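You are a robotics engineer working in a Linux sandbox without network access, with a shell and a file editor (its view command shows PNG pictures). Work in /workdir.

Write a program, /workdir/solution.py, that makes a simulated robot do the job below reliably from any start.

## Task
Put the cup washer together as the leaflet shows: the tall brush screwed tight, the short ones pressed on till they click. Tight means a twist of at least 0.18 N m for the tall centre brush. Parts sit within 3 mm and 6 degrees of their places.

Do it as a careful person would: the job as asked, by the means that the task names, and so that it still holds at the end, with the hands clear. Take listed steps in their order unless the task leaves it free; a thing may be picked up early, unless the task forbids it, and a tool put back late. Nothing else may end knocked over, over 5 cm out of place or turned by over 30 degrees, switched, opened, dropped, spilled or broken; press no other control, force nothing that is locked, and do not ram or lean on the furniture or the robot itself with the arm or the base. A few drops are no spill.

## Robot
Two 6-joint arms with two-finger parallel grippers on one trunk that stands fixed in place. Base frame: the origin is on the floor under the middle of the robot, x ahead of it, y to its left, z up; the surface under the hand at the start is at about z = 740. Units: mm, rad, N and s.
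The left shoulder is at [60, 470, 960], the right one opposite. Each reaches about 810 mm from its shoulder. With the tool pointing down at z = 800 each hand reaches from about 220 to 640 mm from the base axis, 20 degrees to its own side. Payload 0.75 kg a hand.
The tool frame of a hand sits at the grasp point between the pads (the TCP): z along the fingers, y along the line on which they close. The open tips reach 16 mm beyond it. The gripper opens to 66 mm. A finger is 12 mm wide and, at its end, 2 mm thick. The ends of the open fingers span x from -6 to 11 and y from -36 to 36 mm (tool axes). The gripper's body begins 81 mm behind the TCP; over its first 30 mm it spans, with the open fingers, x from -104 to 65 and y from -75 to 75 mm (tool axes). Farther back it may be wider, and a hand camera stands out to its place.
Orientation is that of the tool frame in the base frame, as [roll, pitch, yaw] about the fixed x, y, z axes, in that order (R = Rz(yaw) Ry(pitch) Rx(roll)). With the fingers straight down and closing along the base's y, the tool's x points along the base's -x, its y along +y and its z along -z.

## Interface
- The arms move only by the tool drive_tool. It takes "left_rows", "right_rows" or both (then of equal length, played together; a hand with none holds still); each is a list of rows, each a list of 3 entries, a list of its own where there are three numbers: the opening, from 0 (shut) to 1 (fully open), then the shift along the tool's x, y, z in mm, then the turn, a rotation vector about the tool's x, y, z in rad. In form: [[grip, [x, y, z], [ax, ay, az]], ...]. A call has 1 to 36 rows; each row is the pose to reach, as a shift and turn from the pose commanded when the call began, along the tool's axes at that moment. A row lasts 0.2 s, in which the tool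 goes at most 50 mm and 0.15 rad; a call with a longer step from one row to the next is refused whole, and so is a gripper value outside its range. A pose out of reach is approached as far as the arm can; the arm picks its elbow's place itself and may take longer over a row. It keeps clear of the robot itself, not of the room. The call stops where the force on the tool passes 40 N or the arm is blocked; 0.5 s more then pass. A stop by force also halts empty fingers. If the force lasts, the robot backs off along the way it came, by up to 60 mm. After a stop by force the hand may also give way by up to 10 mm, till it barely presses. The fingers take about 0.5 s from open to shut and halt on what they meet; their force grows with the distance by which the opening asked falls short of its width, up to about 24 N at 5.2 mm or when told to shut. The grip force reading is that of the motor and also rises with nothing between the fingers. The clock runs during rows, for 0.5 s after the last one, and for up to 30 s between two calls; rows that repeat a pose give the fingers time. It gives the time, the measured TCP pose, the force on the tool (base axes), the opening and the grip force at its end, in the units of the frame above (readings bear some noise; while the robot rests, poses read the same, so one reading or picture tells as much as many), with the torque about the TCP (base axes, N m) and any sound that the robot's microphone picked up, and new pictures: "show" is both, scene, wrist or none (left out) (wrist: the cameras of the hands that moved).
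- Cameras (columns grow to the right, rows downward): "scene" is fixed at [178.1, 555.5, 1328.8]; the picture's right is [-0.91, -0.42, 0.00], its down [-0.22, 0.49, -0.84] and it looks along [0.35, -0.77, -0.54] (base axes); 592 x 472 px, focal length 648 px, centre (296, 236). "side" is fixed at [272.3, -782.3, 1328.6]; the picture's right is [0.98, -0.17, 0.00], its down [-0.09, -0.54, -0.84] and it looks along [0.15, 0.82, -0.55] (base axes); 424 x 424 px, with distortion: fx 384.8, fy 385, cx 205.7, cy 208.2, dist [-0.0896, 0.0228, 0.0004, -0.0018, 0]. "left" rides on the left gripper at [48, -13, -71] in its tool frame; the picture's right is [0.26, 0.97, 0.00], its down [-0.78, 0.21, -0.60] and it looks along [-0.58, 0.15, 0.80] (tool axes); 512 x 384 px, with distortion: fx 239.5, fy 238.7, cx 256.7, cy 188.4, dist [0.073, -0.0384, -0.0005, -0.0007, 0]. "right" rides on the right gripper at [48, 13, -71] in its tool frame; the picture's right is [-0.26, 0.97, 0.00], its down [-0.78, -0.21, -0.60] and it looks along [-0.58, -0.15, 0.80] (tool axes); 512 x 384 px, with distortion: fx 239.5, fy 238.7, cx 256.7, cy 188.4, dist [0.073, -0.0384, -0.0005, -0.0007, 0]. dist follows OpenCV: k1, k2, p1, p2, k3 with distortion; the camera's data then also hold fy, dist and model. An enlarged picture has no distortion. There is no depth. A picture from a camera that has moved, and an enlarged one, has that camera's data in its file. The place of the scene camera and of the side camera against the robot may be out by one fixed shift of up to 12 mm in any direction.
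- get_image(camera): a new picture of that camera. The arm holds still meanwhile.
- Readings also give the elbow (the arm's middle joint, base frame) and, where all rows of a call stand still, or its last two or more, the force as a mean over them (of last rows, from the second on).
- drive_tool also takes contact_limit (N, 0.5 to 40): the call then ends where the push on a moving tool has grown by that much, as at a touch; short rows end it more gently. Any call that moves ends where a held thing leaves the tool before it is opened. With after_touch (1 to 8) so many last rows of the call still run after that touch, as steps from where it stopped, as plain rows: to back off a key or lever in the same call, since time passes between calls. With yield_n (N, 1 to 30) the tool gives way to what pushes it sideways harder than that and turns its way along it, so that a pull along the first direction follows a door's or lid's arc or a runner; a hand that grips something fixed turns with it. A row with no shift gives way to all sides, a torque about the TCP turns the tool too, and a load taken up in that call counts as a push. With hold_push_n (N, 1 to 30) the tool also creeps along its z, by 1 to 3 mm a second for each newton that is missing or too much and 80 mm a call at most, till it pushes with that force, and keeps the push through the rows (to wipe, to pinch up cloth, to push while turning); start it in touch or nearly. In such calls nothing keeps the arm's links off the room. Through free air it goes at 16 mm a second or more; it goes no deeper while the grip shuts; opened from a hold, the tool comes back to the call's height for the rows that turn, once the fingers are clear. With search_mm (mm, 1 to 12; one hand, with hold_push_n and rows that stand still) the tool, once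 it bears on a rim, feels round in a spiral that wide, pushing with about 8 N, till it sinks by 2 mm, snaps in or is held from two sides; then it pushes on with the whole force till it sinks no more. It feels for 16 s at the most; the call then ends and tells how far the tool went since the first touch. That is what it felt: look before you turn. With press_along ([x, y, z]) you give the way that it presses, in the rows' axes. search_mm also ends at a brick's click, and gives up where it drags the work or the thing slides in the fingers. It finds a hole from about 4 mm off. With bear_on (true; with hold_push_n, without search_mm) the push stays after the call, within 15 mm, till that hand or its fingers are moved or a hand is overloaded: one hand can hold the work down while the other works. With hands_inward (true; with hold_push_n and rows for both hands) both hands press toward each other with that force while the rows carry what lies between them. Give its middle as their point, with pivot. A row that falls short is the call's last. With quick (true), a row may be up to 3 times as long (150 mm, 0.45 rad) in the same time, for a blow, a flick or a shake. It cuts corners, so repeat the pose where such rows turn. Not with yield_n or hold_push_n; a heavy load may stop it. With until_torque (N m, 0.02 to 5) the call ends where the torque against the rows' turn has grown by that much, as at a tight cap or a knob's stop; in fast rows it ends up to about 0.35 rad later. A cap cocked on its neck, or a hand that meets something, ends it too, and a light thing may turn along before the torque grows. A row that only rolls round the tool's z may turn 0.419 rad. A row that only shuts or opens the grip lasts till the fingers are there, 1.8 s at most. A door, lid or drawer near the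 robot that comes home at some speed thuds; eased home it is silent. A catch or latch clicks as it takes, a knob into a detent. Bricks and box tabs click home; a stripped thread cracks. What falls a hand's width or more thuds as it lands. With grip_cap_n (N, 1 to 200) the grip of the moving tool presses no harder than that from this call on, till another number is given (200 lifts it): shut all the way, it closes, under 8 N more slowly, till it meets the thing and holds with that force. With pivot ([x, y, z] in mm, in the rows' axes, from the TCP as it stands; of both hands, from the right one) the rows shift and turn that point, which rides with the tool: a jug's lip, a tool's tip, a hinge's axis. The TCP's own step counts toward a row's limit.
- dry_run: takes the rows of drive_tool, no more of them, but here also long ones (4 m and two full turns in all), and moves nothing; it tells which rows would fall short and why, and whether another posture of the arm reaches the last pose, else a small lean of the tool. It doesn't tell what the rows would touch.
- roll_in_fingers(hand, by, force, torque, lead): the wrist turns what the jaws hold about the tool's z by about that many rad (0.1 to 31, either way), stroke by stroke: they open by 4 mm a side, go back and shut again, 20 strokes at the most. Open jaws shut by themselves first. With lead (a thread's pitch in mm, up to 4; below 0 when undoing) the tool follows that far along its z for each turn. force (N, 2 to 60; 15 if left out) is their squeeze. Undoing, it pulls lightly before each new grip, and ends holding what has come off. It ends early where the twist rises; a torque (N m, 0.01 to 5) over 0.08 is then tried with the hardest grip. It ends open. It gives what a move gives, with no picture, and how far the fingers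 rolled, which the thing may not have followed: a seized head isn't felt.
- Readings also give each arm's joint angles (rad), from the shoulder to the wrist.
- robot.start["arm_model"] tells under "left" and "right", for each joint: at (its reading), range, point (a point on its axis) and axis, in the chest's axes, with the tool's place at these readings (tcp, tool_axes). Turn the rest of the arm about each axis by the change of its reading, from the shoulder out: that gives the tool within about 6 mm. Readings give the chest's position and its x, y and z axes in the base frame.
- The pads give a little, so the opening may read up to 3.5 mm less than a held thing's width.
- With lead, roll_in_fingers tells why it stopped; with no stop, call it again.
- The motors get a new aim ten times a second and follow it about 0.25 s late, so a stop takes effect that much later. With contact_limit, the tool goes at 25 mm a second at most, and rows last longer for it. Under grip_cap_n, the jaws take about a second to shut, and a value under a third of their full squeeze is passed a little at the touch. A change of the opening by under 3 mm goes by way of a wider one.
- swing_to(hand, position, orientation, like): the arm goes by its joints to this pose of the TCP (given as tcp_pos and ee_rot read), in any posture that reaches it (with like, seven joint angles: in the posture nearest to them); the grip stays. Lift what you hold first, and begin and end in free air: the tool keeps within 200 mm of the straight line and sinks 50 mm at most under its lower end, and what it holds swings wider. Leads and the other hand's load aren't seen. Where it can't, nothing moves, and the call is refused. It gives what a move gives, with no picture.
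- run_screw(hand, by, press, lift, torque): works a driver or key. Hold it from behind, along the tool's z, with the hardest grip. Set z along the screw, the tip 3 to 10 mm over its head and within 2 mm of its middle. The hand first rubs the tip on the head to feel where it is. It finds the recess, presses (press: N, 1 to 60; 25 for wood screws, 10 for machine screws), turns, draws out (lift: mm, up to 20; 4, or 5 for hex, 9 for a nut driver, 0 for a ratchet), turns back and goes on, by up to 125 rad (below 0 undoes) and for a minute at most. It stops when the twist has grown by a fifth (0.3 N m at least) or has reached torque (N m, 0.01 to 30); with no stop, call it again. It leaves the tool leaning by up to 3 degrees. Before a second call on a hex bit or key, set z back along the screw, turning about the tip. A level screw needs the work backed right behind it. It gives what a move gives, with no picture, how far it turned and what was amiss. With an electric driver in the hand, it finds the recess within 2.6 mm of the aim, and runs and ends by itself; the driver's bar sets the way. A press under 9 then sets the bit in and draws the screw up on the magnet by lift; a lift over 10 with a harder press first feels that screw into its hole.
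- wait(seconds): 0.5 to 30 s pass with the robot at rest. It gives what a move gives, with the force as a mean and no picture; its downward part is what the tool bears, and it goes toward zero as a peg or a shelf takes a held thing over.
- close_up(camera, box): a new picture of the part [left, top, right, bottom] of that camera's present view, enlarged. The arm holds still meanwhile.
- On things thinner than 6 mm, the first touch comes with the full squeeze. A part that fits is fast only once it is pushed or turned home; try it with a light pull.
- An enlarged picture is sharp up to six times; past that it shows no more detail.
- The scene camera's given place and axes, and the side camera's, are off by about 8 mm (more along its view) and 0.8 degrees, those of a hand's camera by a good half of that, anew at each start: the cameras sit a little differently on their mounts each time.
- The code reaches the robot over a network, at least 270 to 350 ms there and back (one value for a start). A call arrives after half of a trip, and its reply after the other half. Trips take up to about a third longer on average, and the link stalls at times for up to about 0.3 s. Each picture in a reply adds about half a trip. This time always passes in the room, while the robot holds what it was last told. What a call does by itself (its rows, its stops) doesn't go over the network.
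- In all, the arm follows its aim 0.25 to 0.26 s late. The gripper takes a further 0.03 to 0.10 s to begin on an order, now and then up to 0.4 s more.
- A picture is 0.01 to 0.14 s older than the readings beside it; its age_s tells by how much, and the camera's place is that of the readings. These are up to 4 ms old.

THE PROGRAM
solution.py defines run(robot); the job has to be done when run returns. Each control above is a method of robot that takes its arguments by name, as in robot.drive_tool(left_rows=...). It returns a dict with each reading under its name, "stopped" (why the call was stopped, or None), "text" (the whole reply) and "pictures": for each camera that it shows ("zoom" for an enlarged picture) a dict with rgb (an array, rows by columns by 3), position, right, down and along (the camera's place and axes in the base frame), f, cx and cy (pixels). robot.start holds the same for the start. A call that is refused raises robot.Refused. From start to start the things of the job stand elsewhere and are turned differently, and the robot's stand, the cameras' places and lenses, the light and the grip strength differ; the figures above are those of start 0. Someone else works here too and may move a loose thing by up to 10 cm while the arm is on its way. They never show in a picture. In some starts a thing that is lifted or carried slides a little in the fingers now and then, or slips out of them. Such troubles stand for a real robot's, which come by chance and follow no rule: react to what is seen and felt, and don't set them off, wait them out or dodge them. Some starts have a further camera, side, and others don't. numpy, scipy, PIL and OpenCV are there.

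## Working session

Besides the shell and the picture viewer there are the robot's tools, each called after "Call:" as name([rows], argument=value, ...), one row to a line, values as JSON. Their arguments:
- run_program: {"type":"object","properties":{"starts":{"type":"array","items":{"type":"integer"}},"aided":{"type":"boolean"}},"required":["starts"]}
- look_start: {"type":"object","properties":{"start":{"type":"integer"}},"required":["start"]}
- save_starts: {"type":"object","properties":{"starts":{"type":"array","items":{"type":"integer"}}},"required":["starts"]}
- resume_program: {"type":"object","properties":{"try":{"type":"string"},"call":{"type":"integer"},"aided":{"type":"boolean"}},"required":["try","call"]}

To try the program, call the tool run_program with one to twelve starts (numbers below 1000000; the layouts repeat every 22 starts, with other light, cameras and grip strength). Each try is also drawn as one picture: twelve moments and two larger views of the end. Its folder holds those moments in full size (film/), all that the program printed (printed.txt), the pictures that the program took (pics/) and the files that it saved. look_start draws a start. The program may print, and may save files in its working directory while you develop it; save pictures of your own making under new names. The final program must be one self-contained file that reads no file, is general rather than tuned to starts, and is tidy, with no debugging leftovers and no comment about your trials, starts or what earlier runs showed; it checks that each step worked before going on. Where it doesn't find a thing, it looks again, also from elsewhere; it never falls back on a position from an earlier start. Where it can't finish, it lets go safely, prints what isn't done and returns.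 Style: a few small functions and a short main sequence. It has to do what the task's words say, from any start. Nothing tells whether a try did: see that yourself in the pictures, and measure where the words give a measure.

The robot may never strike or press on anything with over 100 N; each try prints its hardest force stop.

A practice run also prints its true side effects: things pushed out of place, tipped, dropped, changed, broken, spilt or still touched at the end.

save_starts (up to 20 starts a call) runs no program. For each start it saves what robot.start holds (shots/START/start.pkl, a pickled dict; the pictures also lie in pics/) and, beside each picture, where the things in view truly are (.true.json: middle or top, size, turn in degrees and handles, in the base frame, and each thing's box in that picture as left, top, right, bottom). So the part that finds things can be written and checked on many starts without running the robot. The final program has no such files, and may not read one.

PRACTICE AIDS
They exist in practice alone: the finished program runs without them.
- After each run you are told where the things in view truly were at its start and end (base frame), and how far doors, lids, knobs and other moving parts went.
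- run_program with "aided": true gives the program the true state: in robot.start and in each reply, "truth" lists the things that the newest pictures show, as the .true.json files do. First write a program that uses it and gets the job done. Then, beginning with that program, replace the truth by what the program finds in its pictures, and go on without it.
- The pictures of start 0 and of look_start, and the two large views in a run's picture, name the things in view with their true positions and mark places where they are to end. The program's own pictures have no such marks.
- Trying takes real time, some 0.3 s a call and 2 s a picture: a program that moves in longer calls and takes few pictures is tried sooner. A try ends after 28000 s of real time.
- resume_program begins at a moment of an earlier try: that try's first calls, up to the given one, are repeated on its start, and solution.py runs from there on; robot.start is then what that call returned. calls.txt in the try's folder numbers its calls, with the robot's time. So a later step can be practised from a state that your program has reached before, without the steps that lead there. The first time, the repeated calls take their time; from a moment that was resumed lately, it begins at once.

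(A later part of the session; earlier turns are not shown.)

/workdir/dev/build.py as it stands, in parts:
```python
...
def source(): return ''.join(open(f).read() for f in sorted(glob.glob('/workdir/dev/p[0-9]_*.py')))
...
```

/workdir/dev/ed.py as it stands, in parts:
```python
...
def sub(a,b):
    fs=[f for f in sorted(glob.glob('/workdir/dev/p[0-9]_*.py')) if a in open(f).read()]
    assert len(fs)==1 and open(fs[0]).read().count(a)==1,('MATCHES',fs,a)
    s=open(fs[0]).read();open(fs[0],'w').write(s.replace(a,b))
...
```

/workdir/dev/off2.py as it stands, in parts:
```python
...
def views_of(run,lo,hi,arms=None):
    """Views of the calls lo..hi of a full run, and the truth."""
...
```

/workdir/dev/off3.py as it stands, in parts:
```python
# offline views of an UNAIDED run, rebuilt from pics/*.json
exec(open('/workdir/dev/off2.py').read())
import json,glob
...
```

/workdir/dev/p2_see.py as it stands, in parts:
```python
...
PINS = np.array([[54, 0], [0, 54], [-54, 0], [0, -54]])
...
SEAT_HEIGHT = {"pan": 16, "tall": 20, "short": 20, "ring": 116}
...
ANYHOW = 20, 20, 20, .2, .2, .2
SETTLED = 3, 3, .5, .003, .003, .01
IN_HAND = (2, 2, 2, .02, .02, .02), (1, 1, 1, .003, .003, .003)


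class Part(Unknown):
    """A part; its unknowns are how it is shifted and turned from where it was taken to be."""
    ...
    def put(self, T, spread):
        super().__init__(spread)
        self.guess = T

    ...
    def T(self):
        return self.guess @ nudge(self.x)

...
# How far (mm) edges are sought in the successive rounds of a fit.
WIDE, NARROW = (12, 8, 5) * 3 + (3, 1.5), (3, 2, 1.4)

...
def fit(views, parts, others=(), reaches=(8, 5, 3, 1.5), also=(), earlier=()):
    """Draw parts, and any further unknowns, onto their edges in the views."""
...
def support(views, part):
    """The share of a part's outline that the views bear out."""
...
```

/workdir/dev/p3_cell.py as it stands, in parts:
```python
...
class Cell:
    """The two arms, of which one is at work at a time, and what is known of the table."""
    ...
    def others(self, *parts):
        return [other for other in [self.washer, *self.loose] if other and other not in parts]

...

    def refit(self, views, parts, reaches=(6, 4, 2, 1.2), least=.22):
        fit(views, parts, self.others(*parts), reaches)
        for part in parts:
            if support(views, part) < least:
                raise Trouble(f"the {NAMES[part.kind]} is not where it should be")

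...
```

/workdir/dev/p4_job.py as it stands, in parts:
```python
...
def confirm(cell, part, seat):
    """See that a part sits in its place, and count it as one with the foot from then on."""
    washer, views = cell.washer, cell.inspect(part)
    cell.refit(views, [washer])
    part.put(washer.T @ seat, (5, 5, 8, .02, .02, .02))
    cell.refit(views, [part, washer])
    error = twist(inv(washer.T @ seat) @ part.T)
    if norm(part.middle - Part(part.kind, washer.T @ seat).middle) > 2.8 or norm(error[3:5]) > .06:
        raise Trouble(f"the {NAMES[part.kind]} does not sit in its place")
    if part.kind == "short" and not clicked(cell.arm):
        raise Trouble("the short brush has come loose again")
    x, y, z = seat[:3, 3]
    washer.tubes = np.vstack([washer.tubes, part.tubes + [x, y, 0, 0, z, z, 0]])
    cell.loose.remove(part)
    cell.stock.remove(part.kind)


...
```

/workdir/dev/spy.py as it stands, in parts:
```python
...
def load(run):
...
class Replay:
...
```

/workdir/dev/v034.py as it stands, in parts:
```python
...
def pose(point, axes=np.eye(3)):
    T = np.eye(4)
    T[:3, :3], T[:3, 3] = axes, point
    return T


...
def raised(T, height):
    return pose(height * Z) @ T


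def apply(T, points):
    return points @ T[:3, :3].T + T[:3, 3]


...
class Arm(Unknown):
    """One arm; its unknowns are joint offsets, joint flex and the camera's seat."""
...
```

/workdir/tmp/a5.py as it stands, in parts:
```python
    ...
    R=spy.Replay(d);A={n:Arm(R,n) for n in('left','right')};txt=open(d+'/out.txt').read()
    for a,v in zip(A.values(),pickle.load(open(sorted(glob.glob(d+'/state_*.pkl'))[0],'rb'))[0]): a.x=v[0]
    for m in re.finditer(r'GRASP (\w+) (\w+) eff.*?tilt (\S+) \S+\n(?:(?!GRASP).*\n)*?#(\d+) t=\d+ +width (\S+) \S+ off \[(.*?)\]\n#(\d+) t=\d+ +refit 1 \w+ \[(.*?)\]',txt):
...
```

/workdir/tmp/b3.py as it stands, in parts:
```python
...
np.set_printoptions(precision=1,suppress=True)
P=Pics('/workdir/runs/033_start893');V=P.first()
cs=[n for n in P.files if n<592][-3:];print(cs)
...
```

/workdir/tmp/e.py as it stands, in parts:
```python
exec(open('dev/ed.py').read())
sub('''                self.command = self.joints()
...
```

```bash
cd /workdir && cat dev/p1_arm.py
```

```text
"""Assemble the cup washer: pan, tall brush, four short brushes, tie ring."""
from collections import namedtuple
from contextlib import suppress
from functools import lru_cache
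from itertools import product

import cv2
import numpy as np
from numpy.linalg import inv, norm
from scipy import ndimage
from scipy.spatial.transform import Rotation

TABLE = 740.0
X, Y, Z = np.eye(3)


class Trouble(Exception):
    """A step that cannot be carried out."""


# ---------------------------------------------------------------- geometry

def rot(vector):
    return cv2.Rodrigues(np.asarray(vector, float))[0]


def pose(point, axes=np.eye(3)):
    T = np.eye(4)
    T[:3, :3], T[:3, 3] = axes, point
    return T


def twist(T):
    return np.r_[T[:3, 3], cv2.Rodrigues(T[:3, :3].copy())[0][:, 0]]


def nudge(x):
    return pose(x[:3], rot(x[3:]))


def spin(angle):
    return pose(0, rot(angle * Z))


def raised(T, height):
    return pose(height * Z) @ T


def apply(T, points):
    return points @ T[:3, :3].T + T[:3, 3]


def lean(heading, tilt, roll=0.0):
    """Tool axes with the fingers tilted from straight down toward a heading."""
    return rot(heading * Z) @ rot((np.pi - tilt) * Y) @ rot(roll * Z)


class Unknown:
    """Corrections that the pictures determine, with their expected spread."""

    def __init__(self, spread):
        self.spread = np.array(spread, float)
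        self.x = np.zeros(len(spread))


# -------------------------------------------------------------------- arms

AXES = np.array([Z, Y, Y, Z, Y, Z])
LINKS = np.array([0 * Z, [59.5, 0, 300], 300 * Z, 0 * Z, 0 * Z, 199.7 * Z])
STIFFNESS = np.array([100, 300, 400, 60, 110, 14])  # N m per rad


class Arm(Unknown):
    """One arm; its unknowns are joint offsets, joint flex and the camera's seat."""

    def __init__(self, robot, name):
        super().__init__([.03, .02, .03, .05, .04, .05] + [.02, .03, .1, .1] + [4] * 3 + [.006] * 3)
        self.robot, self.name, self.reply, self.grip = robot, name, robot.start, 1.0
        self.shoulder = np.add(robot.start["arm_model"][name]["point"][1], robot.start["chest position"])
        self.side = np.sign(self.shoulder[1])
        self.mount = pose([48, -13 * self.side, -71], rot((np.pi / 2 - .26 * self.side) * Z) @ rot(-.64 * X))
        self.command, self.heard, self.casts = self.joints(), "", []

    def chain(self, q):
        """The tool's pose, and how it moves (m/rad) as each joint turns."""
        R, points, axes = np.eye(3), [self.shoulder], []
        for axis, link, angle in zip(AXES, LINKS, q):
            R = R @ rot(axis * angle)
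            axes.append(R @ axis)
            points.append(points[-1] + R @ link)
        return pose(points[-1], R), np.cross(axes, points[-1] - points[:-1]) / 1000

    def solve(self, T):
        """Joint angles for a pose; out of reach, the elbow stays all but straight."""
        wrist = apply(T, -LINKS[5]) - self.shoulder
        upper, fore, crook = norm(LINKS[1]), norm(LINKS[2]), np.arctan2(*LINKS[1, ::2])
        bend = np.arccos(np.clip((wrist @ wrist - upper**2 - fore**2) / (2 * upper * fore), -1, .98))
        waist = np.arctan2(wrist[1], wrist[0])
        lift = np.arctan2(norm(wrist[:2]), wrist[2]) - np.arctan2(fore * np.sin(bend), upper + fore * np.cos(bend))
        M = (rot(waist * Z) @ rot((lift + bend) * Y)).T @ T[:3, :3]
        return np.array([waist, lift - crook, bend + crook, np.arctan2(M[1, 2], M[0, 2]),
                         np.arccos(np.clip(M[2, 2], -1, 1)), np.arctan2(M[2, 1], -M[2, 0])])

    def reaches(self, T):
        q = self.solve(T)
        return np.all((q > [-2.5, -.8, .52, -2.2, .25, -2.85]) & (q < [2.5, 1.16, 2.6, 2.2, 2.08, 2.85]))

    def reading(self):
        turn = Rotation.from_euler("xyz", self.reply[self.name + "_ee_rot"])
        return pose(self.reply[self.name + "_tcp_pos"], turn.as_matrix())

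    def joints(self):
        return self.solve(self.reading())

    def width(self):
        return self.reply[self.name + "_width"]

    def error(self, q, x):
        return x[:6] + np.r_[0, x[6:10], 0] * (-self.chain(q)[1][:, 2] - [0, .5, .3, 0, 0, 0])

    def eye(self, q, x):
        return self.chain(q + self.error(q, x))[0] @ self.mount @ nudge(x[10:])

    def hand(self):
        q = self.joints()
        return self.chain(q + self.error(q, self.x))[0]

    def aim(self, T):
        """The joint readings at which the hand truly has this pose."""
        q = self.solve(T)
        return q - self.error(q - self.x[:6], self.x)

    def heading(self, point):
        return np.arctan2(point[1] - self.shoulder[1], point[0] - self.shoulder[0])

    def slack(self, q):
        """Sag of each joint under its command, and the half width of its friction band."""
        lever = -self.chain(q)[1][:, 2]
        load = np.array([1, lever[1] - lever[2], lever[2] - lever[4], lever[4]])
        sag = [0, load @ [-1, 61, 48, 18], 22 * load[2], 23 * lever[3], 23 * lever[4], 0]
        return np.array(sag) / 1000, np.array([2.3, load @ [10, 29, 17, 2], 5, 2.5, 3, 2.5]) / 1000

    def between(self, first, last):
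        """Postures after one up to another, each within a row's length of the one before."""
        step = twist(inv(self.chain(first)[0]) @ self.chain(last)[0])
        return np.linspace(first, last, 2 + int(max(norm(step[:3]) / 47, norm(step[3:]) / .142)))[1:]

    def send(self, path, **options):
        path = np.vstack(list(map(self.between, [self.command, *path], path)))
        for part in np.array_split(path, -(-len(path) // 20)):
            base = inv(self.chain(self.command)[0])
            steps = [twist(base @ self.chain(q)[0]).tolist() for q in part]
            rows = [[self.grip, step[:3], step[3:]] for step in steps]
            self.reply = self.robot.drive_tool(**{self.name + "_rows": rows}, **options)
            self.heard += self.reply["text"].partition("heard:")[2]
            self.command = part[-1]
            if self.reply["stopped"] or "out of reach" in self.reply["text"]:
                self.command = self.easy()
                raise Trouble(self.reply["stopped"] or "a pose is out of reach")

    def way(self, start, end, step):
        """Poses from one to another, on an arc about the shoulder."""
        first, last = self.solve(start), self.solve(end)
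        a, b = (complex(*(M[:2, 3] - self.shoulder[:2])) for M in (start, end))
        count = int(max(norm((end - start)[:3, 3]) / step, np.abs(last - first).sum() / .125))
        for s in np.linspace(0, 1, count + 2):
            arc = a * (b / a)**s + complex(*self.shoulder[:2])
            point = arc.real, arc.imag, start[2, 3] + s * (end - start)[2, 3]
            yield pose(point, self.chain(first + s * (last - first))[0][:3, :3])

    def go(self, T, step, bias=0.0):
        """Go to a pose, each joint led by its friction, and rest there unstrained."""
        way, path = [self.aim(M) for M in self.way(self.hand(), T, step)], []
        for before, q in zip(way, way[1:]):
            sag, friction = self.slack(q)
            lead = friction * np.clip((q - before) * (len(way) - 1) / .0015, -1, 1)**3 - sag + bias
            path += [q + lead] if path else [before + lead, q + lead]
        self.send(path + [path[-1], q - sag + bias])

    def miss(self, T):
        return norm((self.hand() - T)[:3, 3])

    def feel(self, T, back, distances, give=5.0):
        """Near a pose in steps from the side `back`; gives how far off the hand stays.

        It ends where a step falls short three times, or where the last one, which may be repeated, is met closely.
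        """
        bias = 0
        for count, distance in enumerate(distances):
            goal = pose(distance * back) @ T
            for _ in range(3):
                self.go(goal, 3, bias)
                lag = (self.hand() - goal)[:3, 3] @ back
                if lag < (10 if distance == distances[0] else 3):
                    bias += .35 * (self.aim(goal) - self.joints())
                if lag < give:
                    break
            if lag >= give or distance == distances[-1] and self.miss(goal) < .9 + count / 8:
                break
        return distance + lag

    def settle(self, T):
        self.feel(T, Z, [0] * 12)

    def strain(self, force):
        """How far beyond their places the joints are to be sent for the hand to exert a force."""
        return self.chain(self.joints())[1] @ force / STIFFNESS

    def easy(self):
        """The command under which the arm stays where it is and exerts nothing."""
        return self.joints() - self.slack(self.joints())[0]

    def relax(self):
        self.send([self.easy()])

    def press(self, newtons):
        """Bear straight down, and go on doing so more lightly."""
        strain = self.strain(-newtons * Z)
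        strain += self.slack(self.joints())[1] * np.tanh(strain / .004)
        self.send([self.easy() + share * strain for share in (.3, .55, .75, .9, 1, 1, 1, .6)])

    def swing(self, T):
        """Go to a pose by the joints; unlike rows, this leaves no doubt about the command."""
        q = self.aim(T)
        q -= self.slack(q)[0]
        goal = self.chain(q)[0]
        like = np.insert(q * np.where(AXES[:, 2], -self.side, 1), 2, 0)
        self.reply = self.robot.swing_to(hand=self.name, position=goal[:3, 3].tolist(), like=like.tolist(),
                                         orientation=Rotation.from_matrix(goal[:3, :3]).as_euler("xyz").tolist())
        self.command = q

    def jaws(self, width, **options):
        self.grip = width / 66
        self.send([self.command] * 2, **options)

    def rest_pose(self):
        point = self.shoulder + [300, 20 * self.side, 100]
        return pose(point, lean(self.heading(point), .2))

    def leaning(self, point, angle):
        """A turn that leans the tool away from the shoulder, which lengthens the reach."""
        return rot(-angle * rot(self.heading(point) * Z) @ Y)

    def aloft(self, T, height):
        """The pose lifted to at least a height, and leaned about a point below it as far as the reach needs."""
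        pivot = np.r_[T[:2, 3], max(T[2, 3], height) - 120]
        poses = [pose(pivot, self.leaning(pivot, angle)) @ pose(120 * Z, T[:3, :3]) for angle in np.arange(0, .7, .02)]
        return next((M for M in poses if (q := self.solve(M))[2] > .5 and q[4] < 2.08), poses[-1])

    def viewpoint(self, point, swerve, tilt, roll, nearest):
        """A pose above all the parts from which the camera sees a point past the fingers."""
        for angle, distance in product(np.arange(0, 1, .06), range(nearest, nearest + 200, 15)):
            R = self.leaning(point, angle) @ lean(self.heading(point) + self.side * swerve, tilt, self.side * roll)
            T = pose(point - R @ apply(self.mount, distance * np.array([0, -.4, .917])), R)
            if apply(T, hand_points(66))[:, 2].min() > TABLE + 195 and self.reaches(T):
                return T
```

```bash
cd /workdir && grep -n "does not sit\|Mishap" runs/035_start893/out.txt runs/035_start893/printed.txt | head; grep -n "#47[0-9]\|#46[5-9]" runs/035_start893/out.txt | cut -c1-260 | head -40; sed -n 465,482p runs/035_start893/calls.txt | cut -c1-200; cat dev/dbg.py
```

```text
runs/035_start893/out.txt:120:Mishap: the short brush does not sit in its place
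114:   #465 t=1043.7 heard: snap
115:#465 t=1044   feel 0 short 0.4 [-0.3 -0.   0.4] w 11.8
116:#466 t=1046   press 8 [279.8  -7.7 877.7] ' snap'
117:#479 t=1076   refit 3 foot [331.1   3.1 758.3] tilt 0.4 err [ 2.1  2.1 -0.7] truetilt 0 sup 0.66 x [-0.4 -0.   0.2] [ 0.   0.1 -0. ]
118:#479 t=1076   refit 3 short [277.5  -8.8 821.5] tilt 0.3 err [1.5 1.2 3.5] truetilt 0 sup 0.35 x [-0.8  1.   3.6] [ 0.5 -0.  -0. ]
119:#479 t=1076   refit 3 foot [331.1   3.1 758.3] tilt 0.4 err [ 2.1  2.1 -0.7] truetilt 0 sup 0.66 x [-0.4  0.   0.2] [ 0.   0.1 -0. ]
465 1043.7 s drive_tool
466 1046.1 s drive_tool
467 1047.5 s drive_tool
468 1050.5 s drive_tool
469 1052.3 s drive_tool
470 1053.7 s drive_tool
471 1058.6 s drive_tool
472 1063.2 s drive_tool
473 1063.5 s close_up
474 1066.7 s drive_tool
475 1069.7 s drive_tool
476 1070.0 s close_up
477 1073.2 s drive_tool
478 1076.3 s drive_tool
479 1076.5 s close_up
480 1083.1 s drive_tool
481 1087.7 s drive_tool
482 1088.7 s swing_to
# exec'd after the real source: adds logging against the truth
import spy,time,traceback,pickle
np.set_printoptions(precision=1,suppress=True,linewidth=220)
KINDS={'cup washer foot':'foot','splash pan':'pan','tie ring':'ring','tall centre brush':'tall','short side brush':'short'}
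_S={}
def _true(kind,near):
    ts=[t for t in (_S['r'].truth or []) if KINDS.get(t['name'])==kind]
    return min(ts,key=lambda t:norm(t['centre']-near)) if ts else None
def _mid(p): return apply(p.T,SHAPES[p.kind][:,5].max()/2*Z)
def _err(p):
    t=_true(p.kind,_mid(p))
    return '%s %s tilt %.1f'%(p.kind,_mid(p),np.degrees(np.arccos(min(1,p.T[2,2]))))+(' err %s truetilt %s'%(_mid(p)-t['centre'],t.get('tilt')) if t else '')
def _say(*a): print('#%d t=%.0f'%(_S['r'].n,_S['r'].t),*a)
def _draw(view,parts,name):
    z=2;im=cv2.resize((view.rgb[...,::-1]*(.7+.3*view.open[...,None])).astype(np.uint8),None,fx=z,fy=z,interpolation=cv2.INTER_CUBIC)
    for part in parts:
        if part in view.edges:
            e=view.edges[part].misfit()*norm(part.middle-view.T[:3,3])/view.f;uv=view.pixels(apply(view.back@part.T,view.edges[part].points))
            for p,r in zip(uv,e): cv2.circle(im,tuple(np.int32((p+.5)*z)),3,(0,255,0) if abs(r)<.7 else (0,0,255),-1)
    cv2.imwrite(name,im)
def _wrap(owner,name,before=None,after=None):
    f=getattr(owner,name) if owner else globals()[name]
    def g(*a,**k):
        if before: before(*a,**k)
        r=None
        try:
            r=f(*a,**k);return r
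        finally:
            if after: after(r,*a,**k)
    if owner: setattr(owner,name,g)
    else: globals()[name]=g
def _refit(r,c,views,parts,*a,**k):
    for p in parts: _say('  refit',len(views),_err(p),'sup %.2f'%support(views,p),'x',p.x[:3],np.degrees(p.x[3:]))
    for k,v in enumerate(views): _draw(v,parts,'fit_%04d_%d.jpg'%(_S['r'].n,k))
_wrap(Cell,'refit',after=_refit)
def _found(r,c,views):
    for p in c.others(): _say('  found',_err(p),'sup %.2f'%support(views,p))
    for a in c.arms: print('     ',np.degrees(a.x[:10]),a.x[10:13],np.degrees(a.x[13:]))
_wrap(Cell,'find_parts',after=_found)
def _plan(c,p):
    A,B=p.part.T@p.hold,p.goal@p.hold
    _say('GRASP',p.part.kind,p.arm.name,'eff %.2f'%p.effort,A[:3,3].round(),'->',B[:3,3].round(),'tilt %.2f %.2f'%(np.arccos(-A[2,2]),np.arccos(-B[2,2])))
_wrap(Cell,'grasp',_plan,lambda r,c,p:_say('  width',c.arm.width(),c.arm.reply[c.arm.name+'_finger_force'],'off',twist(inv(p.part.T@p.hold)@c.arm.hand())*[1,1,1,57,57,57]))
_wrap(Arm,'feel',after=lambda r,a,T,back,d,**k:_say('  feel',list(d)[-1],'short %.1f'%(r or 0),(a.hand()-T)[:3,3],'w',a.width()))
_wrap(Arm,'press',after=lambda r,a,n:_say('  press',n,a.hand()[:3,3],repr(a.heard[:30])))
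_wrap(None,'stroke',after=lambda r,a,t:_say('  stroke',np.round(t[-11:],2).tolist(),a.hand()[:3,3],a.width()))
_wrap(None,'drag',after=lambda r,a,s:_say('  dragged',s,a.hand()[:3,3],a.width()))
def _keep(c,*d):
    _say('STEP',*d,'real %.0f'%(time.time()-_S['t0']));_S['c']=c
    if c.washer: pickle.dump(([(a.x,a.command,a.grip) for a in c.arms],c.arms.index(c.arm),[(p.kind,p.T,p.spread,p.tubes) for p in c.others()],c.relief,c.stock),open('state_%d.pkl'%_S['r'].n,'wb'))
_wrap(None,'persist',_keep)
_run=run
def run(robot):
    _S['r']=spy.Spy(robot);_S['t0']=time.time()
    try:
        if globals().get('RESUME'):
            c=Cell(_S['r']);A,k,P,c.relief,c.stock=pickle.load(open(RESUME,'rb'));c.calibrated=True;c.stock.sort(key=ORDER.index)
            for a,v in zip(c.arms,A): a.x,a.command,a.grip=v
            c.arm=c.arms[k];c.washer,*c.loose=[Part(*p) for p in P]
            for kind in ("pan","tall","short","short","short","short","ring")[-len(c.stock):][:globals().get('STEPS',9)]: persist(c,kind)
        else: _run(_S['r'])
    except BaseException: traceback.print_exc(file=__import__('sys').stdout)
    _say('END real %.0f'%(time.time()-_S['t0']),{k:round(v) for k,v in _S['r'].real.items()})
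if globals().get('MISHAPS') is not None:
    def _count(*a):
        _S['m']=_S.get('m',-(not globals().get('RESUME')))+1
        if _S['m']>MISHAPS: raise SystemExit
    _wrap(Cell,'survey',_count)
```

```bash
cd /workdir && python - <<'E'
import cv2,numpy as np
ims=[cv2.imread(f'runs/035_start893/fit_0479_{k}.jpg') for k in range(3)]
print([i.shape for i in ims])
cv2.imwrite('tmp/c479.png',np.hstack([cv2.resize(i,(640,480)) for i in ims]))
E
sed -n 60,118p runs/035_start893/out.txt | grep -n "STEP\|refit 3\|GRASP" | cut -c1-200; grep -h "refit 3 short" runs/03[05]_start*/out.txt | awk '{print}' | sed -e 's/.*err/err/' | cut -c1-100 | head -60
```

```text
[(768, 1024, 3), (768, 1024, 3), (768, 1024, 3)]
7:#354 t=794   refit 3 foot [331.2   3.4 758.6] tilt 0.3 err [ 3.2  2.4 -0.4] truetilt 0 sup 0.58 x [ 0.6 -0.5  0.2] [-0.1 -0.  -0.1]
8:#354 t=794   refit 3 tall [330.8   3.6 833.4] tilt 0.4 err [2.8 2.6 0.4] truetilt 0 sup 0.87 x [-0.6 -0.2 -0.2] [-0.2  0.4  0. ]
9:#354 t=794   refit 3 foot [331.3   3.4 758.6] tilt 0.3 err [ 3.3  2.4 -0.4] truetilt 0 sup 0.58 x [ 0.6 -0.5  0.2] [-0.1 -0.  -0.1]
10:#354 t=794 STEP short real 1012
11:#354 t=794 GRASP short left eff 0.76 [277. 152. 865.] -> [343. -51. 877.] tilt 0.15 0.15
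24:#395 t=887   refit 3 foot [331.3   2.9 758. ] tilt 0.4 err [ 2.3  1.9 -1. ] truetilt 0 sup 0.81 x [-0.4 -0.8 -0.6] [-0.2  0.  -0.3]
25:#395 t=887   refit 3 short [343.3 -49.7 817.2] tilt 0.6 err [ 3.3  1.3 -0.8] truetilt 0 sup 0.38 x [ 0.6 -0.4 -0.7] [-0.2 -0.1 -0. ]
26:#395 t=887   refit 3 foot [331.3   2.9 758. ] tilt 0.4 err [ 2.3  1.9 -1. ] truetilt 0 sup 0.81 x [-0.4 -0.8 -0.7] [-0.2  0.  -0.3]
27:#395 t=887 STEP short real 1112
28:#395 t=887 GRASP short left eff 0.43 [329. 130. 864.] -> [387.  16. 876.] tilt 0.00 0.01
41:#436 t=979   refit 3 foot [331.1   3.2 758.1] tilt 0.4 err [ 2.1  2.2 -0.9] truetilt 0 sup 0.72 x [-0.3  0.2  0. ] [0.  0.  0.1]
42:#436 t=979   refit 3 short [383.5  15.8 817.6] tilt 0.2 err [ 2.5  2.8 -0.4] truetilt 0 sup 0.41 x [ 0.4  0.6 -0.1] [ 0.2 -0.1 -0. ]
43:#436 t=979   refit 3 foot [331.1   3.2 758.1] tilt 0.4 err [ 2.1  2.2 -0.9] truetilt 0 sup 0.72 x [-0.3  0.2  0. ] [0.  0.  0.1]
44:#436 t=979 STEP short real 1202
45:#436 t=979 GRASP short left eff 0.80 [543. 127. 865.] -> [280.  -8. 877.] tilt 0.15 0.15
58:#479 t=1076   refit 3 foot [331.1   3.1 758.3] tilt 0.4 err [ 2.1  2.1 -0.7] truetilt 0 sup 0.66 x [-0.4 -0.   0.2] [ 0.   0.1 -0. ]
59:#479 t=1076   refit 3 short [277.5  -8.8 821.5] tilt 0.3 err [1.5 1.2 3.5] truetilt 0 sup 0.35 x [-0.8  1.   3.6] [ 0.5 -0.  -0. ]
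err [-1.1 -1.2  0.3] truetilt 0 sup 0.52 x [0.1 0.3 0.3] [ 0.1  0.1 -0. ]
err [-0.6 -0.6  0.1] truetilt 0 sup 0.52 x [ 0.6  0.8 -0. ] [ 0.1  0.1 -0. ]
err [-1.7 -1.1 -1. ] truetilt 0 sup 0.56 x [ 0.9  0.3 -1. ] [-0.1 -0.3 -0. ]
err [-1.9 -0.4 -0.6] truetilt 0 sup 0.66 x [-0.   0.5 -0.1] [-0.1 -0.2 -0. ]
err [-2.5 -2.1 -1. ] truetilt 0 sup 0.44 x [ 0.5 -0.5 -0.6] [ 0.2 -0.1 -0. ]
err [-4.2 -2.8  0.5] truetilt 0 sup 0.38 x [ 0.3 -2.2  1.3] [-0.5  0.1 -0. ]
err [-3.4 -1.2  0.1] truetilt 0 sup 0.54 x [ 0.8  0.1 -0.1] [-0.1  0.  -0. ]
err [-3.4 -1.1  0.3] truetilt 0 sup 0.60 x [ 0.4  0.1 -0.2] [ 0.1  0.  -0. ]
err [-0.3 -5.8 -0.1] truetilt 0 sup 0.40 x [ 1.7 -1.8 -0.1] [-0. -0. -0.]
err [ 0.2 -4.  -1. ] truetilt 0 sup 0.43 x [ 1.8 -0.7 -1.1] [-0.2 -0.4 -0. ]
err [-0.8 -4.  -0.4] truetilt 0 sup 0.40 x [-1.2  1.2 -0.2] [ 0.3  0.7 -0. ]
err [-0.2 -3.8 -0.3] truetilt 0 sup 0.43 x [-0.1 -0.4 -0. ] [-0.4 -0.  -0. ]
err [-0.5 -3.2 -0.4] truetilt 0 sup 0.57 x [-0.6 -0.6  0.1] [-0.4  0.2 -0. ]
err [ 3.7 -0.6  1.1] truetilt 69 sup 0.64 x [-0.4  1.4  1.2] [ 0.6 -0.2  0. ]
err [ 5.1 -1.2 -0.1] truetilt 0 sup 0.39 x [ 2.1  0.8 -0.1] [ 0. -0. -0.]
err [ 3.9 -1.6  0.6] truetilt 0 sup 0.45 x [ 0.5 -0.  -0.3] [ 0.1 -0.  -0. ]
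err [ 3.6 -1.2  0.7] truetilt 0 sup 0.50 x [ 0.  -0.   0.3] [ 0.3  0.2 -0. ]
err [ 4.  -2.5 -1.5] truetilt 0 sup 0.45 x [-0.4  0.9 -1.9] [-0.1  0.  -0. ]
err [ 2.6 -1.6  0.5] truetilt 0 sup 0.53 x [-0.9 -1.2  0.9] [-0.2  0.  -0. ]
err [-5.2 -0.7  0.3] truetilt 0 sup 0.41 x [ 1.7 -0.7 -0.3] [-0.5  0.1 -0. ]
err [-5.2 -0.4  0.2] truetilt 0 sup 0.40 x [0.1 0.5 0.2] [ 0.2 -0.  -0. ]
err [-4.5  0.1  0. ] truetilt 0 sup 0.50 x [-0.1 -0.7 -0.6] [ 0.1 -0.2 -0. ]
err [-4.7  0.1  0.2] truetilt 0 sup 0.59 x [-0.4  0.2  0.5] [ 0.1  0.1 -0. ]
err [7.2 2.6 0. ] truetilt 0 sup 0.43 x [ 1.4 -1.   0.4] [-0.3 -0.2 -0. ]
err [ 6.8  4.2 -0.7] truetilt 0 sup 0.46 x [ 1.2 -0.  -0.4] [-0.1  0.  -0. ]
err [6.5 2.3 0.3] truetilt 0 sup 0.43 x [-0.  -1.6  0.2] [ 0.3  0.2 -0. ]
err [6.4 5.9 0.3] truetilt 90 sup 0.56 x [-3.8 -2.2 -0.6] [-1.2  1.9  0. ]
err [ 6.4  4.5 -0.3] truetilt 90 sup 0.55 x [3.1 1.1 0.9] [ 0.6 -0.7  0. ]
err [ 7.2  5.  -1. ] truetilt 90 sup 0.56 x [4.2 1.9 0.2] [ 0.6 -1.1  0. ]
err [ 7.2  2.5 -0.1] truetilt 0 sup 0.54 x [ 1.8 -0.2 -0.1] [-0.  0. -0.]
err [ 5.5  4.1 -1.1] truetilt 0 sup 0.54 x [-1.9 -0.9 -0.5] [ 0.   0.5 -0. ]
err [-2.3  0.1 -0.9] truetilt 0 sup 0.44 x [-0.4  1.1 -0.5] [ 0.4  0.3 -0. ]
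err [-1.9 -1.1  0.4] truetilt 0 sup 0.57 x [-0.5  0.1  0.5] [ 0.1 -0.1 -0. ]
err [-2.4 -0.6 -1.3] truetilt 0 sup 0.52 x [ 0.5 -0.4 -0.6] [-0.  -0.2 -0. ]
err [-1.7  0.6  0.4] truetilt 0 sup 0.57 x [-0.6 -0.5  0.5] [-0.1  0.1 -0. ]
err [ 0.2 -5.2 -0. ] truetilt 0 sup 0.44 x [ 0.2 -0.2 -0. ] [ 0.  0. -0.]
err [-1.1 -2.9 -0.8] truetilt 0 sup 0.45 x [-0.6  0.2 -0.4] [ 0.1  0.3 -0. ]
err [-0.1 -3.3 -0.8] truetilt 0 sup 0.49 x [-1.1 -0.9 -0.2] [-0.3  0.4 -0. ]
err [-0.9 -3.3  0. ] truetilt 0 sup 0.49 x [-0.1 -0.2  0.3] [-0.1 -0.1 -0. ]
err [ 0.2 -3.3 -0.5] truetilt 0 sup 0.63 x [-0.5  0.5  0. ] [ 0.1  0.1 -0. ]
err [ 3.5 -1.5  0.6] truetilt 69 sup 0.68 x [0.8 1.3 1.3] [ 0.7 -0.2  0. ]
err [ 4.5 -1.8 -0.1] truetilt 0 sup 0.44 x [ 1.6  2.  -0.1] [ 0.  0. -0.]
err [ 3.9 -2.2  0.7] truetilt 0 sup 0.49 x [-0.7  0.5  0.6] [ 0.2  0.4 -0. ]
err [ 3.7 -1.6  0. ] truetilt 0 sup 0.49 x [ 0.5  0.5 -0.1] [ 0.3  0.1 -0. ]
err [ 3.5 -3.5 -1.5] truetilt 0 sup 0.44 x [ 0.2  0.5 -0.2] [-0.1 -0.2 -0. ]
err [ 2.7 -2.1  0.5] truetilt 0 sup 0.53 x [-0.6 -0.4  0.8] [-0.2  0.1 -0. ]
err [ 1.9  3.7 -0.1] truetilt 0 sup 0.39 x [ 0.4 -0.9  0.1] [-0.6  0.1 -0. ]
err [ 1.7  5.  -0.6] truetilt 0 sup 0.40 x [ 1.1  0.  -0.3] [-0.2 -0.3 -0. ]
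err [1.4 2.8 0. ] truetilt 0 sup 0.46 x [ 0.  -0.9 -0.2] [-0.3 -0.1 -0. ]
err [ 0.8  2.8 -0.7] truetilt 0 sup 0.56 x [ 0.6 -0.2 -0.6] [-0.2 -0.1 -0. ]
err [-0.4 -2.1 -0.3] truetilt 0 sup 0.46 x [ 0.2 -0.6 -0.3] [-0.1 -0.1 -0. ]
err [-1.3 -2.   0.5] truetilt 0 sup 0.50 x [-0.   0.2  0.4] [ 0.1  0.4 -0. ]
err [-1.2 -0.7 -0.7] truetilt 0 sup 0.46 x [ 0.5 -0.4 -0.1] [-0.2 -0.3 -0. ]
err [-0.9 -1.  -0.3] truetilt 0 sup 0.56 x [-0.2 -0.1  0.2] [-0.   0.1 -0. ]
err [ 3.3  1.3 -0.8] truetilt 0 sup 0.38 x [ 0.6 -0.4 -0.7] [-0.2 -0.1 -0. ]
err [ 2.5  2.8 -0.4] truetilt 0 sup 0.41 x [ 0.4  0.6 -0.1] [ 0.2 -0.1 -0. ]
err [1.5 1.2 3.5] truetilt 0 sup 0.35 x [-0.8  1.   3.6] [ 0.5 -0.  -0. ]
err [ 1.4  1.8 -1.1] truetilt 0 sup 0.56 x [-1.2  0.2 -0.3] [-0.   0.5 -0. ]
err [ 1.8  2.3 -0.1] truetilt 0 sup 0.60 x [-0.5  0.6  0.5] [ 0.1  0.1 -0. ]
```

View /workdir/tmp/c479.png

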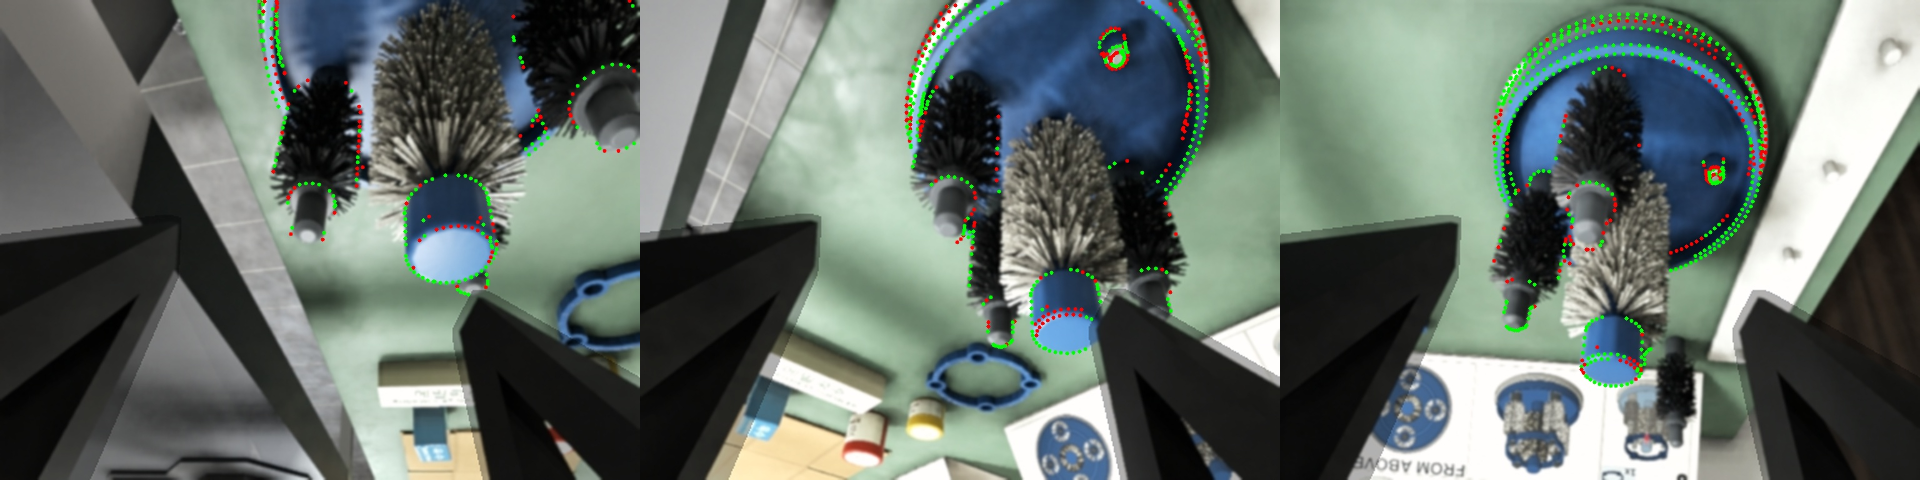

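```bash
cd /workdir && export OMP_NUM_THREADS=1 OPENBLAS_NUM_THREADS=1 && cat > tmp/c1.py <<'E'
exec(open('/workdir/dev/off2.py').read())
import re,glob,sys
np.set_printoptions(precision=1,suppress=True,linewidth=200)
for run in sys.argv[1:]:
    run='/workdir/runs/'+run
    R=spy.Replay(run)
    states=sorted(int(f.split('_')[-1][:-4]) for f in glob.glob(run+'/state_*.pkl'))
    L=open(run+'/out.txt').read().split('\n')
    for i,l in enumerate(L):
        if 'refit 3 short' in l and 'refit 3 foot' in L[i+1]:
            n=int(l.split()[0][1:]);mid=np.array(l.split('[')[1].split(']')[0].split(),float)
            s=max(k for k in states if k<n)
            A,k,P,relief,stock=pickle.load(open(f'{run}/state_{s}.pkl','rb'))
            arms=[Arm(R,m) for m in('left','right')]
            for a,v in zip(arms,A): a.x=v[0]
            arms,V,_=views_of(run,n-40,n,arms);W=V[-3:]
            foot=Part(*P[0]);F=foot.T
            seat=pose([*min(PINS,key=lambda p:norm(apply(F,np.r_[p,0])[:2]-mid[:2])),20]);b=Part('short',F@seat)
            out=[]
            for lift in (0,-5):
              for reaches in ((6,4,2,1.2),NARROW):
                foot.put(F,SETTLED);b.put(F@seat,SETTLED);fit(W,[foot],[b],(6,4,2,1.2))
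                S=raised(seat,lift)
                b.put(foot.T@S,(5,5,8,.02,.02,.02));fit(W,[b,foot],[],reaches)
                out.append('%.1f/%.2f'%(norm(b.middle-Part('short',foot.T@S).middle),support(W,b)))
            print(run[-9:],n,out,flush=True)
E
timeout 550 python tmp/c1.py 035_start893 035_start882 035_start883 035_start1103
```

```text
_start893 395 ['0.9/0.39', '0.9/0.39', '4.1/0.40', '1.9/0.33']
_start893 436 ['0.3/0.43', '0.3/0.43', '4.8/0.43', '2.5/0.34']
_start893 479 ['1.6/0.35', '0.3/0.42', '4.9/0.41', '1.9/0.33']
_start893 620 ['0.7/0.54', '0.6/0.53', '4.4/0.55', '2.0/0.43']
_start893 664 ['0.9/0.58', '0.9/0.58', '5.6/0.58', '5.4/0.57']
_start882 387 ['0.6/0.38', '0.6/0.38', '2.3/0.36', '1.3/0.33']
_start882 428 ['0.9/0.40', '0.8/0.40', '4.5/0.41', '1.0/0.28']
_start882 468 ['0.3/0.47', '0.2/0.45', '4.7/0.49', '4.2/0.47']
_start882 511 ['0.5/0.57', '0.6/0.57', '4.6/0.56', '4.2/0.55']
_start883 405 ['0.5/0.48', '0.5/0.47', '4.7/0.48', '1.6/0.39']
_start883 447 ['0.3/0.51', '0.4/0.51', '5.1/0.50', '1.6/0.35']
_start883 490 ['0.3/0.44', '0.6/0.47', '4.3/0.48', '3.8/0.46']
_start883 531 ['0.4/0.55', '0.4/0.53', '5.2/0.53', '4.5/0.49']
start1103 410 ['1.1/0.45', '0.7/0.43', '3.8/0.43', '2.5/0.40']
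start1103 456 ['0.8/0.56', '0.7/0.56', '5.5/0.57', '1.2/0.41']
start1103 501 ['1.1/0.48', '0.9/0.50', '4.0/0.51', '3.1/0.45']
start1103 546 ['0.9/0.56', '0.8/0.56', '5.3/0.57', '4.8/0.57']
```

```bash
cd /workdir && export OMP_NUM_THREADS=1 OPENBLAS_NUM_THREADS=1 && cat dev/ed.py && python - <<'E'
exec(open('dev/ed.py').read())
sub('''    part.put(washer.T @ seat, (5, 5, 8, .02, .02, .02))
    cell.refit(views, [part, washer])
''','''    guesses = [Part(part.kind, washer.T @ seat, ON_PINS) for _ in range(2)]
    for guess, reaches in zip(guesses, (NARROW, MEDIUM)):
        fit(views, [guess], cell.others(part), reaches)
    part.put(max(guesses, key=lambda guess: support(views, guess)).T, ON_PINS)
    cell.refit(views, [part, washer], NARROW)
''')
sub('''SETTLED = 3, 3, .5, .003, .003, .01
''','''SETTLED = 3, 3, .5, .003, .003, .01
ON_PINS = 5, 5, 8, .02, .02, .02
''')
sub('WIDE, NARROW = (12, 8, 5) * 3 + (3, 1.5), (3, 2, 1.4)','WIDE, MEDIUM, NARROW = (12, 8, 5) * 3 + (3, 1.5), (6, 4, 2, 1.2), (3, 2, 1.4)')
sub('reaches=(6, 4, 2, 1.2), least=.22','reaches=MEDIUM, least=.22')
E
cat > tmp/c2.py <<'E'
exec(open('/workdir/dev/off2.py').read())
import re,glob,sys,types
np.set_printoptions(precision=1,suppress=True,linewidth=200)
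for run in sys.argv[1:]:
    run='/workdir/runs/'+run
    R=spy.Replay(run)
    states=sorted(int(f.split('_')[-1][:-4]) for f in glob.glob(run+'/state_*.pkl'))
    L=open(run+'/out.txt').read().split('\n')
    for i,l in enumerate(L):
        m=re.search('refit 3 (short|pan|tall|ring)',l)
        if m and 'refit 3 foot' in L[i+1]:
            kind=m[1]
            n=int(l.split()[0][1:]);mid=np.array(l.split('[')[1].split(']')[0].split(),float)
            s=max(k for k in states if k<n+(kind=='pan'))
            A,k,P,relief,stock=pickle.load(open(f'{run}/state_{s}.pkl','rb'))
            c=Cell(R)
            for a,v in zip(c.arms,A): a.x=v[0]
            arms,V,_=views_of(run,n-40,n,c.arms);W=V[-3:]
            c.arm=W[0].arm;c.arm.heard='snap';c.inspect=lambda p:W
            out=[]
            for off in ([0,0,0],[0,0,-5],[5,0,0]):
                for v in W: v.edges={}
                c.washer=Part(*P[0][:3+(kind!='pan')]);F=c.washer.T
                xy=min(PINS,key=lambda p:norm(apply(F,np.r_[p,0])[:2]-mid[:2])) if kind=='short' else (0,0)
                seat=pose(np.add([*xy,SEAT_HEIGHT[kind]],off));b=Part(kind,F@seat);c.loose=[b];c.stock=[kind]
                try: confirm(c,b,seat);r='ok'
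                except Trouble as t: r='NO'
                out.append('%s %.1f/%.2f'%(r,norm(b.middle-Part(kind,c.washer.T@seat).middle),support(W,b)))
            print(run[-9:],n,kind,out,flush=True)
E
timeout 560 python tmp/c2.py 035_start893 035_start882 035_start883 035_start1103 035_start1109 035_start1111
```

```text
import glob
def sub(a,b):
    fs=[f for f in sorted(glob.glob('/workdir/dev/p[0-9]_*.py')) if a in open(f).read()]
    assert len(fs)==1 and open(fs[0]).read().count(a)==1,('MATCHES',fs,a)
    s=open(fs[0]).read();open(fs[0],'w').write(s.replace(a,b))
def span(a,z,b):
    f,=[f for f in sorted(glob.glob('/workdir/dev/p[0-9]_*.py')) if a in open(f).read()]
    s=open(f).read();i=s.index(a);j=s.index(z,i) if z else len(s);open(f,'w').write(s[:i]+b+s[j:])
_start893 224 pan ['ok 1.1/0.75', 'NO 4.6/0.75', 'NO 4.6/0.75']
_start893 354 tall ['ok 0.4/0.84', 'NO 4.8/0.84', 'NO 5.2/0.85']
_start893 395 short ['ok 1.1/0.40', 'NO 4.2/0.40', 'NO 4.8/0.40']
_start893 436 short ['ok 0.5/0.44', 'NO 5.0/0.42', 'NO 4.9/0.43']
_start893 479 short ['ok 0.3/0.42', 'NO 5.1/0.42', 'NO 4.6/0.26']
_start893 620 short ['ok 0.5/0.54', 'NO 5.1/0.56', 'NO 5.2/0.54']
_start893 664 short ['ok 0.9/0.57', 'NO 5.7/0.57', 'NO 5.3/0.57']
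_start893 708 ring ['ok 0.5/0.81', 'NO 5.3/0.81', 'NO 4.8/0.81']
_start882 216 pan ['ok 0.7/0.70', 'NO 4.4/0.70', 'NO 4.9/0.70']
_start882 345 tall ['ok 1.1/0.88', 'NO 4.5/0.88', 'NO 3.6/0.88']
_start882 387 short ['ok 0.7/0.40', 'NO 4.8/0.39', 'NO 4.2/0.40']
_start882 428 short ['ok 1.3/0.38', 'NO 5.1/0.40', 'NO 4.7/0.40']
_start882 468 short ['ok 0.3/0.44', 'NO 4.9/0.46', 'NO 5.1/0.47']
_start882 511 short ['ok 0.6/0.57', 'NO 4.6/0.56', 'NO 4.8/0.58']
_start882 552 ring ['ok 0.5/0.75', 'NO 5.2/0.75', 'NO 5.2/0.75']
_start883 227 pan ['ok 0.7/0.69', 'NO 4.4/0.69', 'NO 5.1/0.69']
_start883 360 tall ['ok 0.9/0.84', 'NO 4.8/0.84', 'NO 5.2/0.84']
_start883 405 short ['ok 0.6/0.48', 'NO 4.7/0.47', 'NO 4.6/0.47']
_start883 447 short ['ok 0.4/0.50', 'NO 5.1/0.50', 'NO 4.6/0.51']
_start883 490 short ['ok 0.7/0.48', 'NO 4.3/0.47', 'NO 4.8/0.47']
_start883 531 short ['ok 0.4/0.54', 'NO 5.3/0.54', 'NO 5.1/0.55']
_start883 574 ring ['ok 1.0/0.73', 'NO 5.7/0.73', 'NO 5.3/0.73']
start1103 225 pan ['ok 0.6/0.71', 'NO 4.5/0.71', 'NO 5.0/0.71']
start1103 366 tall ['ok 1.1/0.83', 'NO 5.0/0.83', 'NO 5.7/0.83']
start1103 410 short ['ok 1.0/0.45', 'NO 4.2/0.44', 'NO 4.3/0.42']
start1103 456 short ['ok 0.7/0.56', 'NO 5.6/0.56', 'NO 4.5/0.56']
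start1103 501 short ['ok 1.1/0.50', 'NO 4.1/0.49', 'NO 5.6/0.43']
start1103 546 short ['ok 0.8/0.56', 'NO 5.4/0.56', 'NO 5.7/0.56']
start1103 588 ring ['ok 1.3/0.70', 'NO 5.6/0.70', 'NO 5.2/0.70']
start1109 260 pan ['ok 0.9/0.72', 'NO 4.4/0.71', 'NO 5.1/0.72']
start1109 392 tall ['ok 1.0/0.82', 'NO 4.1/0.83', 'NO 4.6/0.82']
start1109 434 short ['ok 0.5/0.47', 'NO 4.5/0.48', 'NO 4.7/0.46']
start1109 476 short ['ok 1.2/0.44', 'NO 5.2/0.45', 'NO 4.9/0.44']
start1109 517 short ['ok 0.5/0.49', 'NO 5.0/0.48', 'NO 5.1/0.49']
start1109 562 short ['ok 0.6/0.62', 'NO 5.0/0.62', 'NO 4.4/0.65']
start1109 726 ring ['ok 0.9/0.69', 'NO 5.7/0.68', 'NO 4.7/0.68']
start1111 282 pan ['ok 1.0/0.71', 'NO 4.5/0.71', 'NO 5.2/0.71']
start1111 421 tall ['ok 0.9/0.81', 'NO 4.6/0.81', 'NO 5.5/0.82']
start1111 464 short ['ok 0.7/0.50', 'NO 5.1/0.52', 'NO 5.0/0.50']
start1111 509 short ['ok 0.5/0.49', 'NO 5.0/0.50', 'NO 4.5/0.49']
start1111 552 short ['ok 1.2/0.43', 'NO 4.5/0.44', 'NO 4.8/0.44']
start1111 601 short ['ok 1.2/0.55', 'NO 5.9/0.56', 'NO 5.6/0.54']
start1111 646 ring ['ok 0.6/0.77', 'NO 5.6/0.77', 'NO 4.9/0.76']
```

```bash
cd /workdir && python -c "import sys;sys.path.insert(0,'dev');import build;open('solution.py','w').write(build.source())" && cp solution.py dev/v036.py && python -m pyflakes solution.py 2>/dev/null; python -c "import solution" && wc -l solution.py && grep -n "open(\|pickle\|truth\|imwrite" solution.py
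```

```text
1256 solution.py
```

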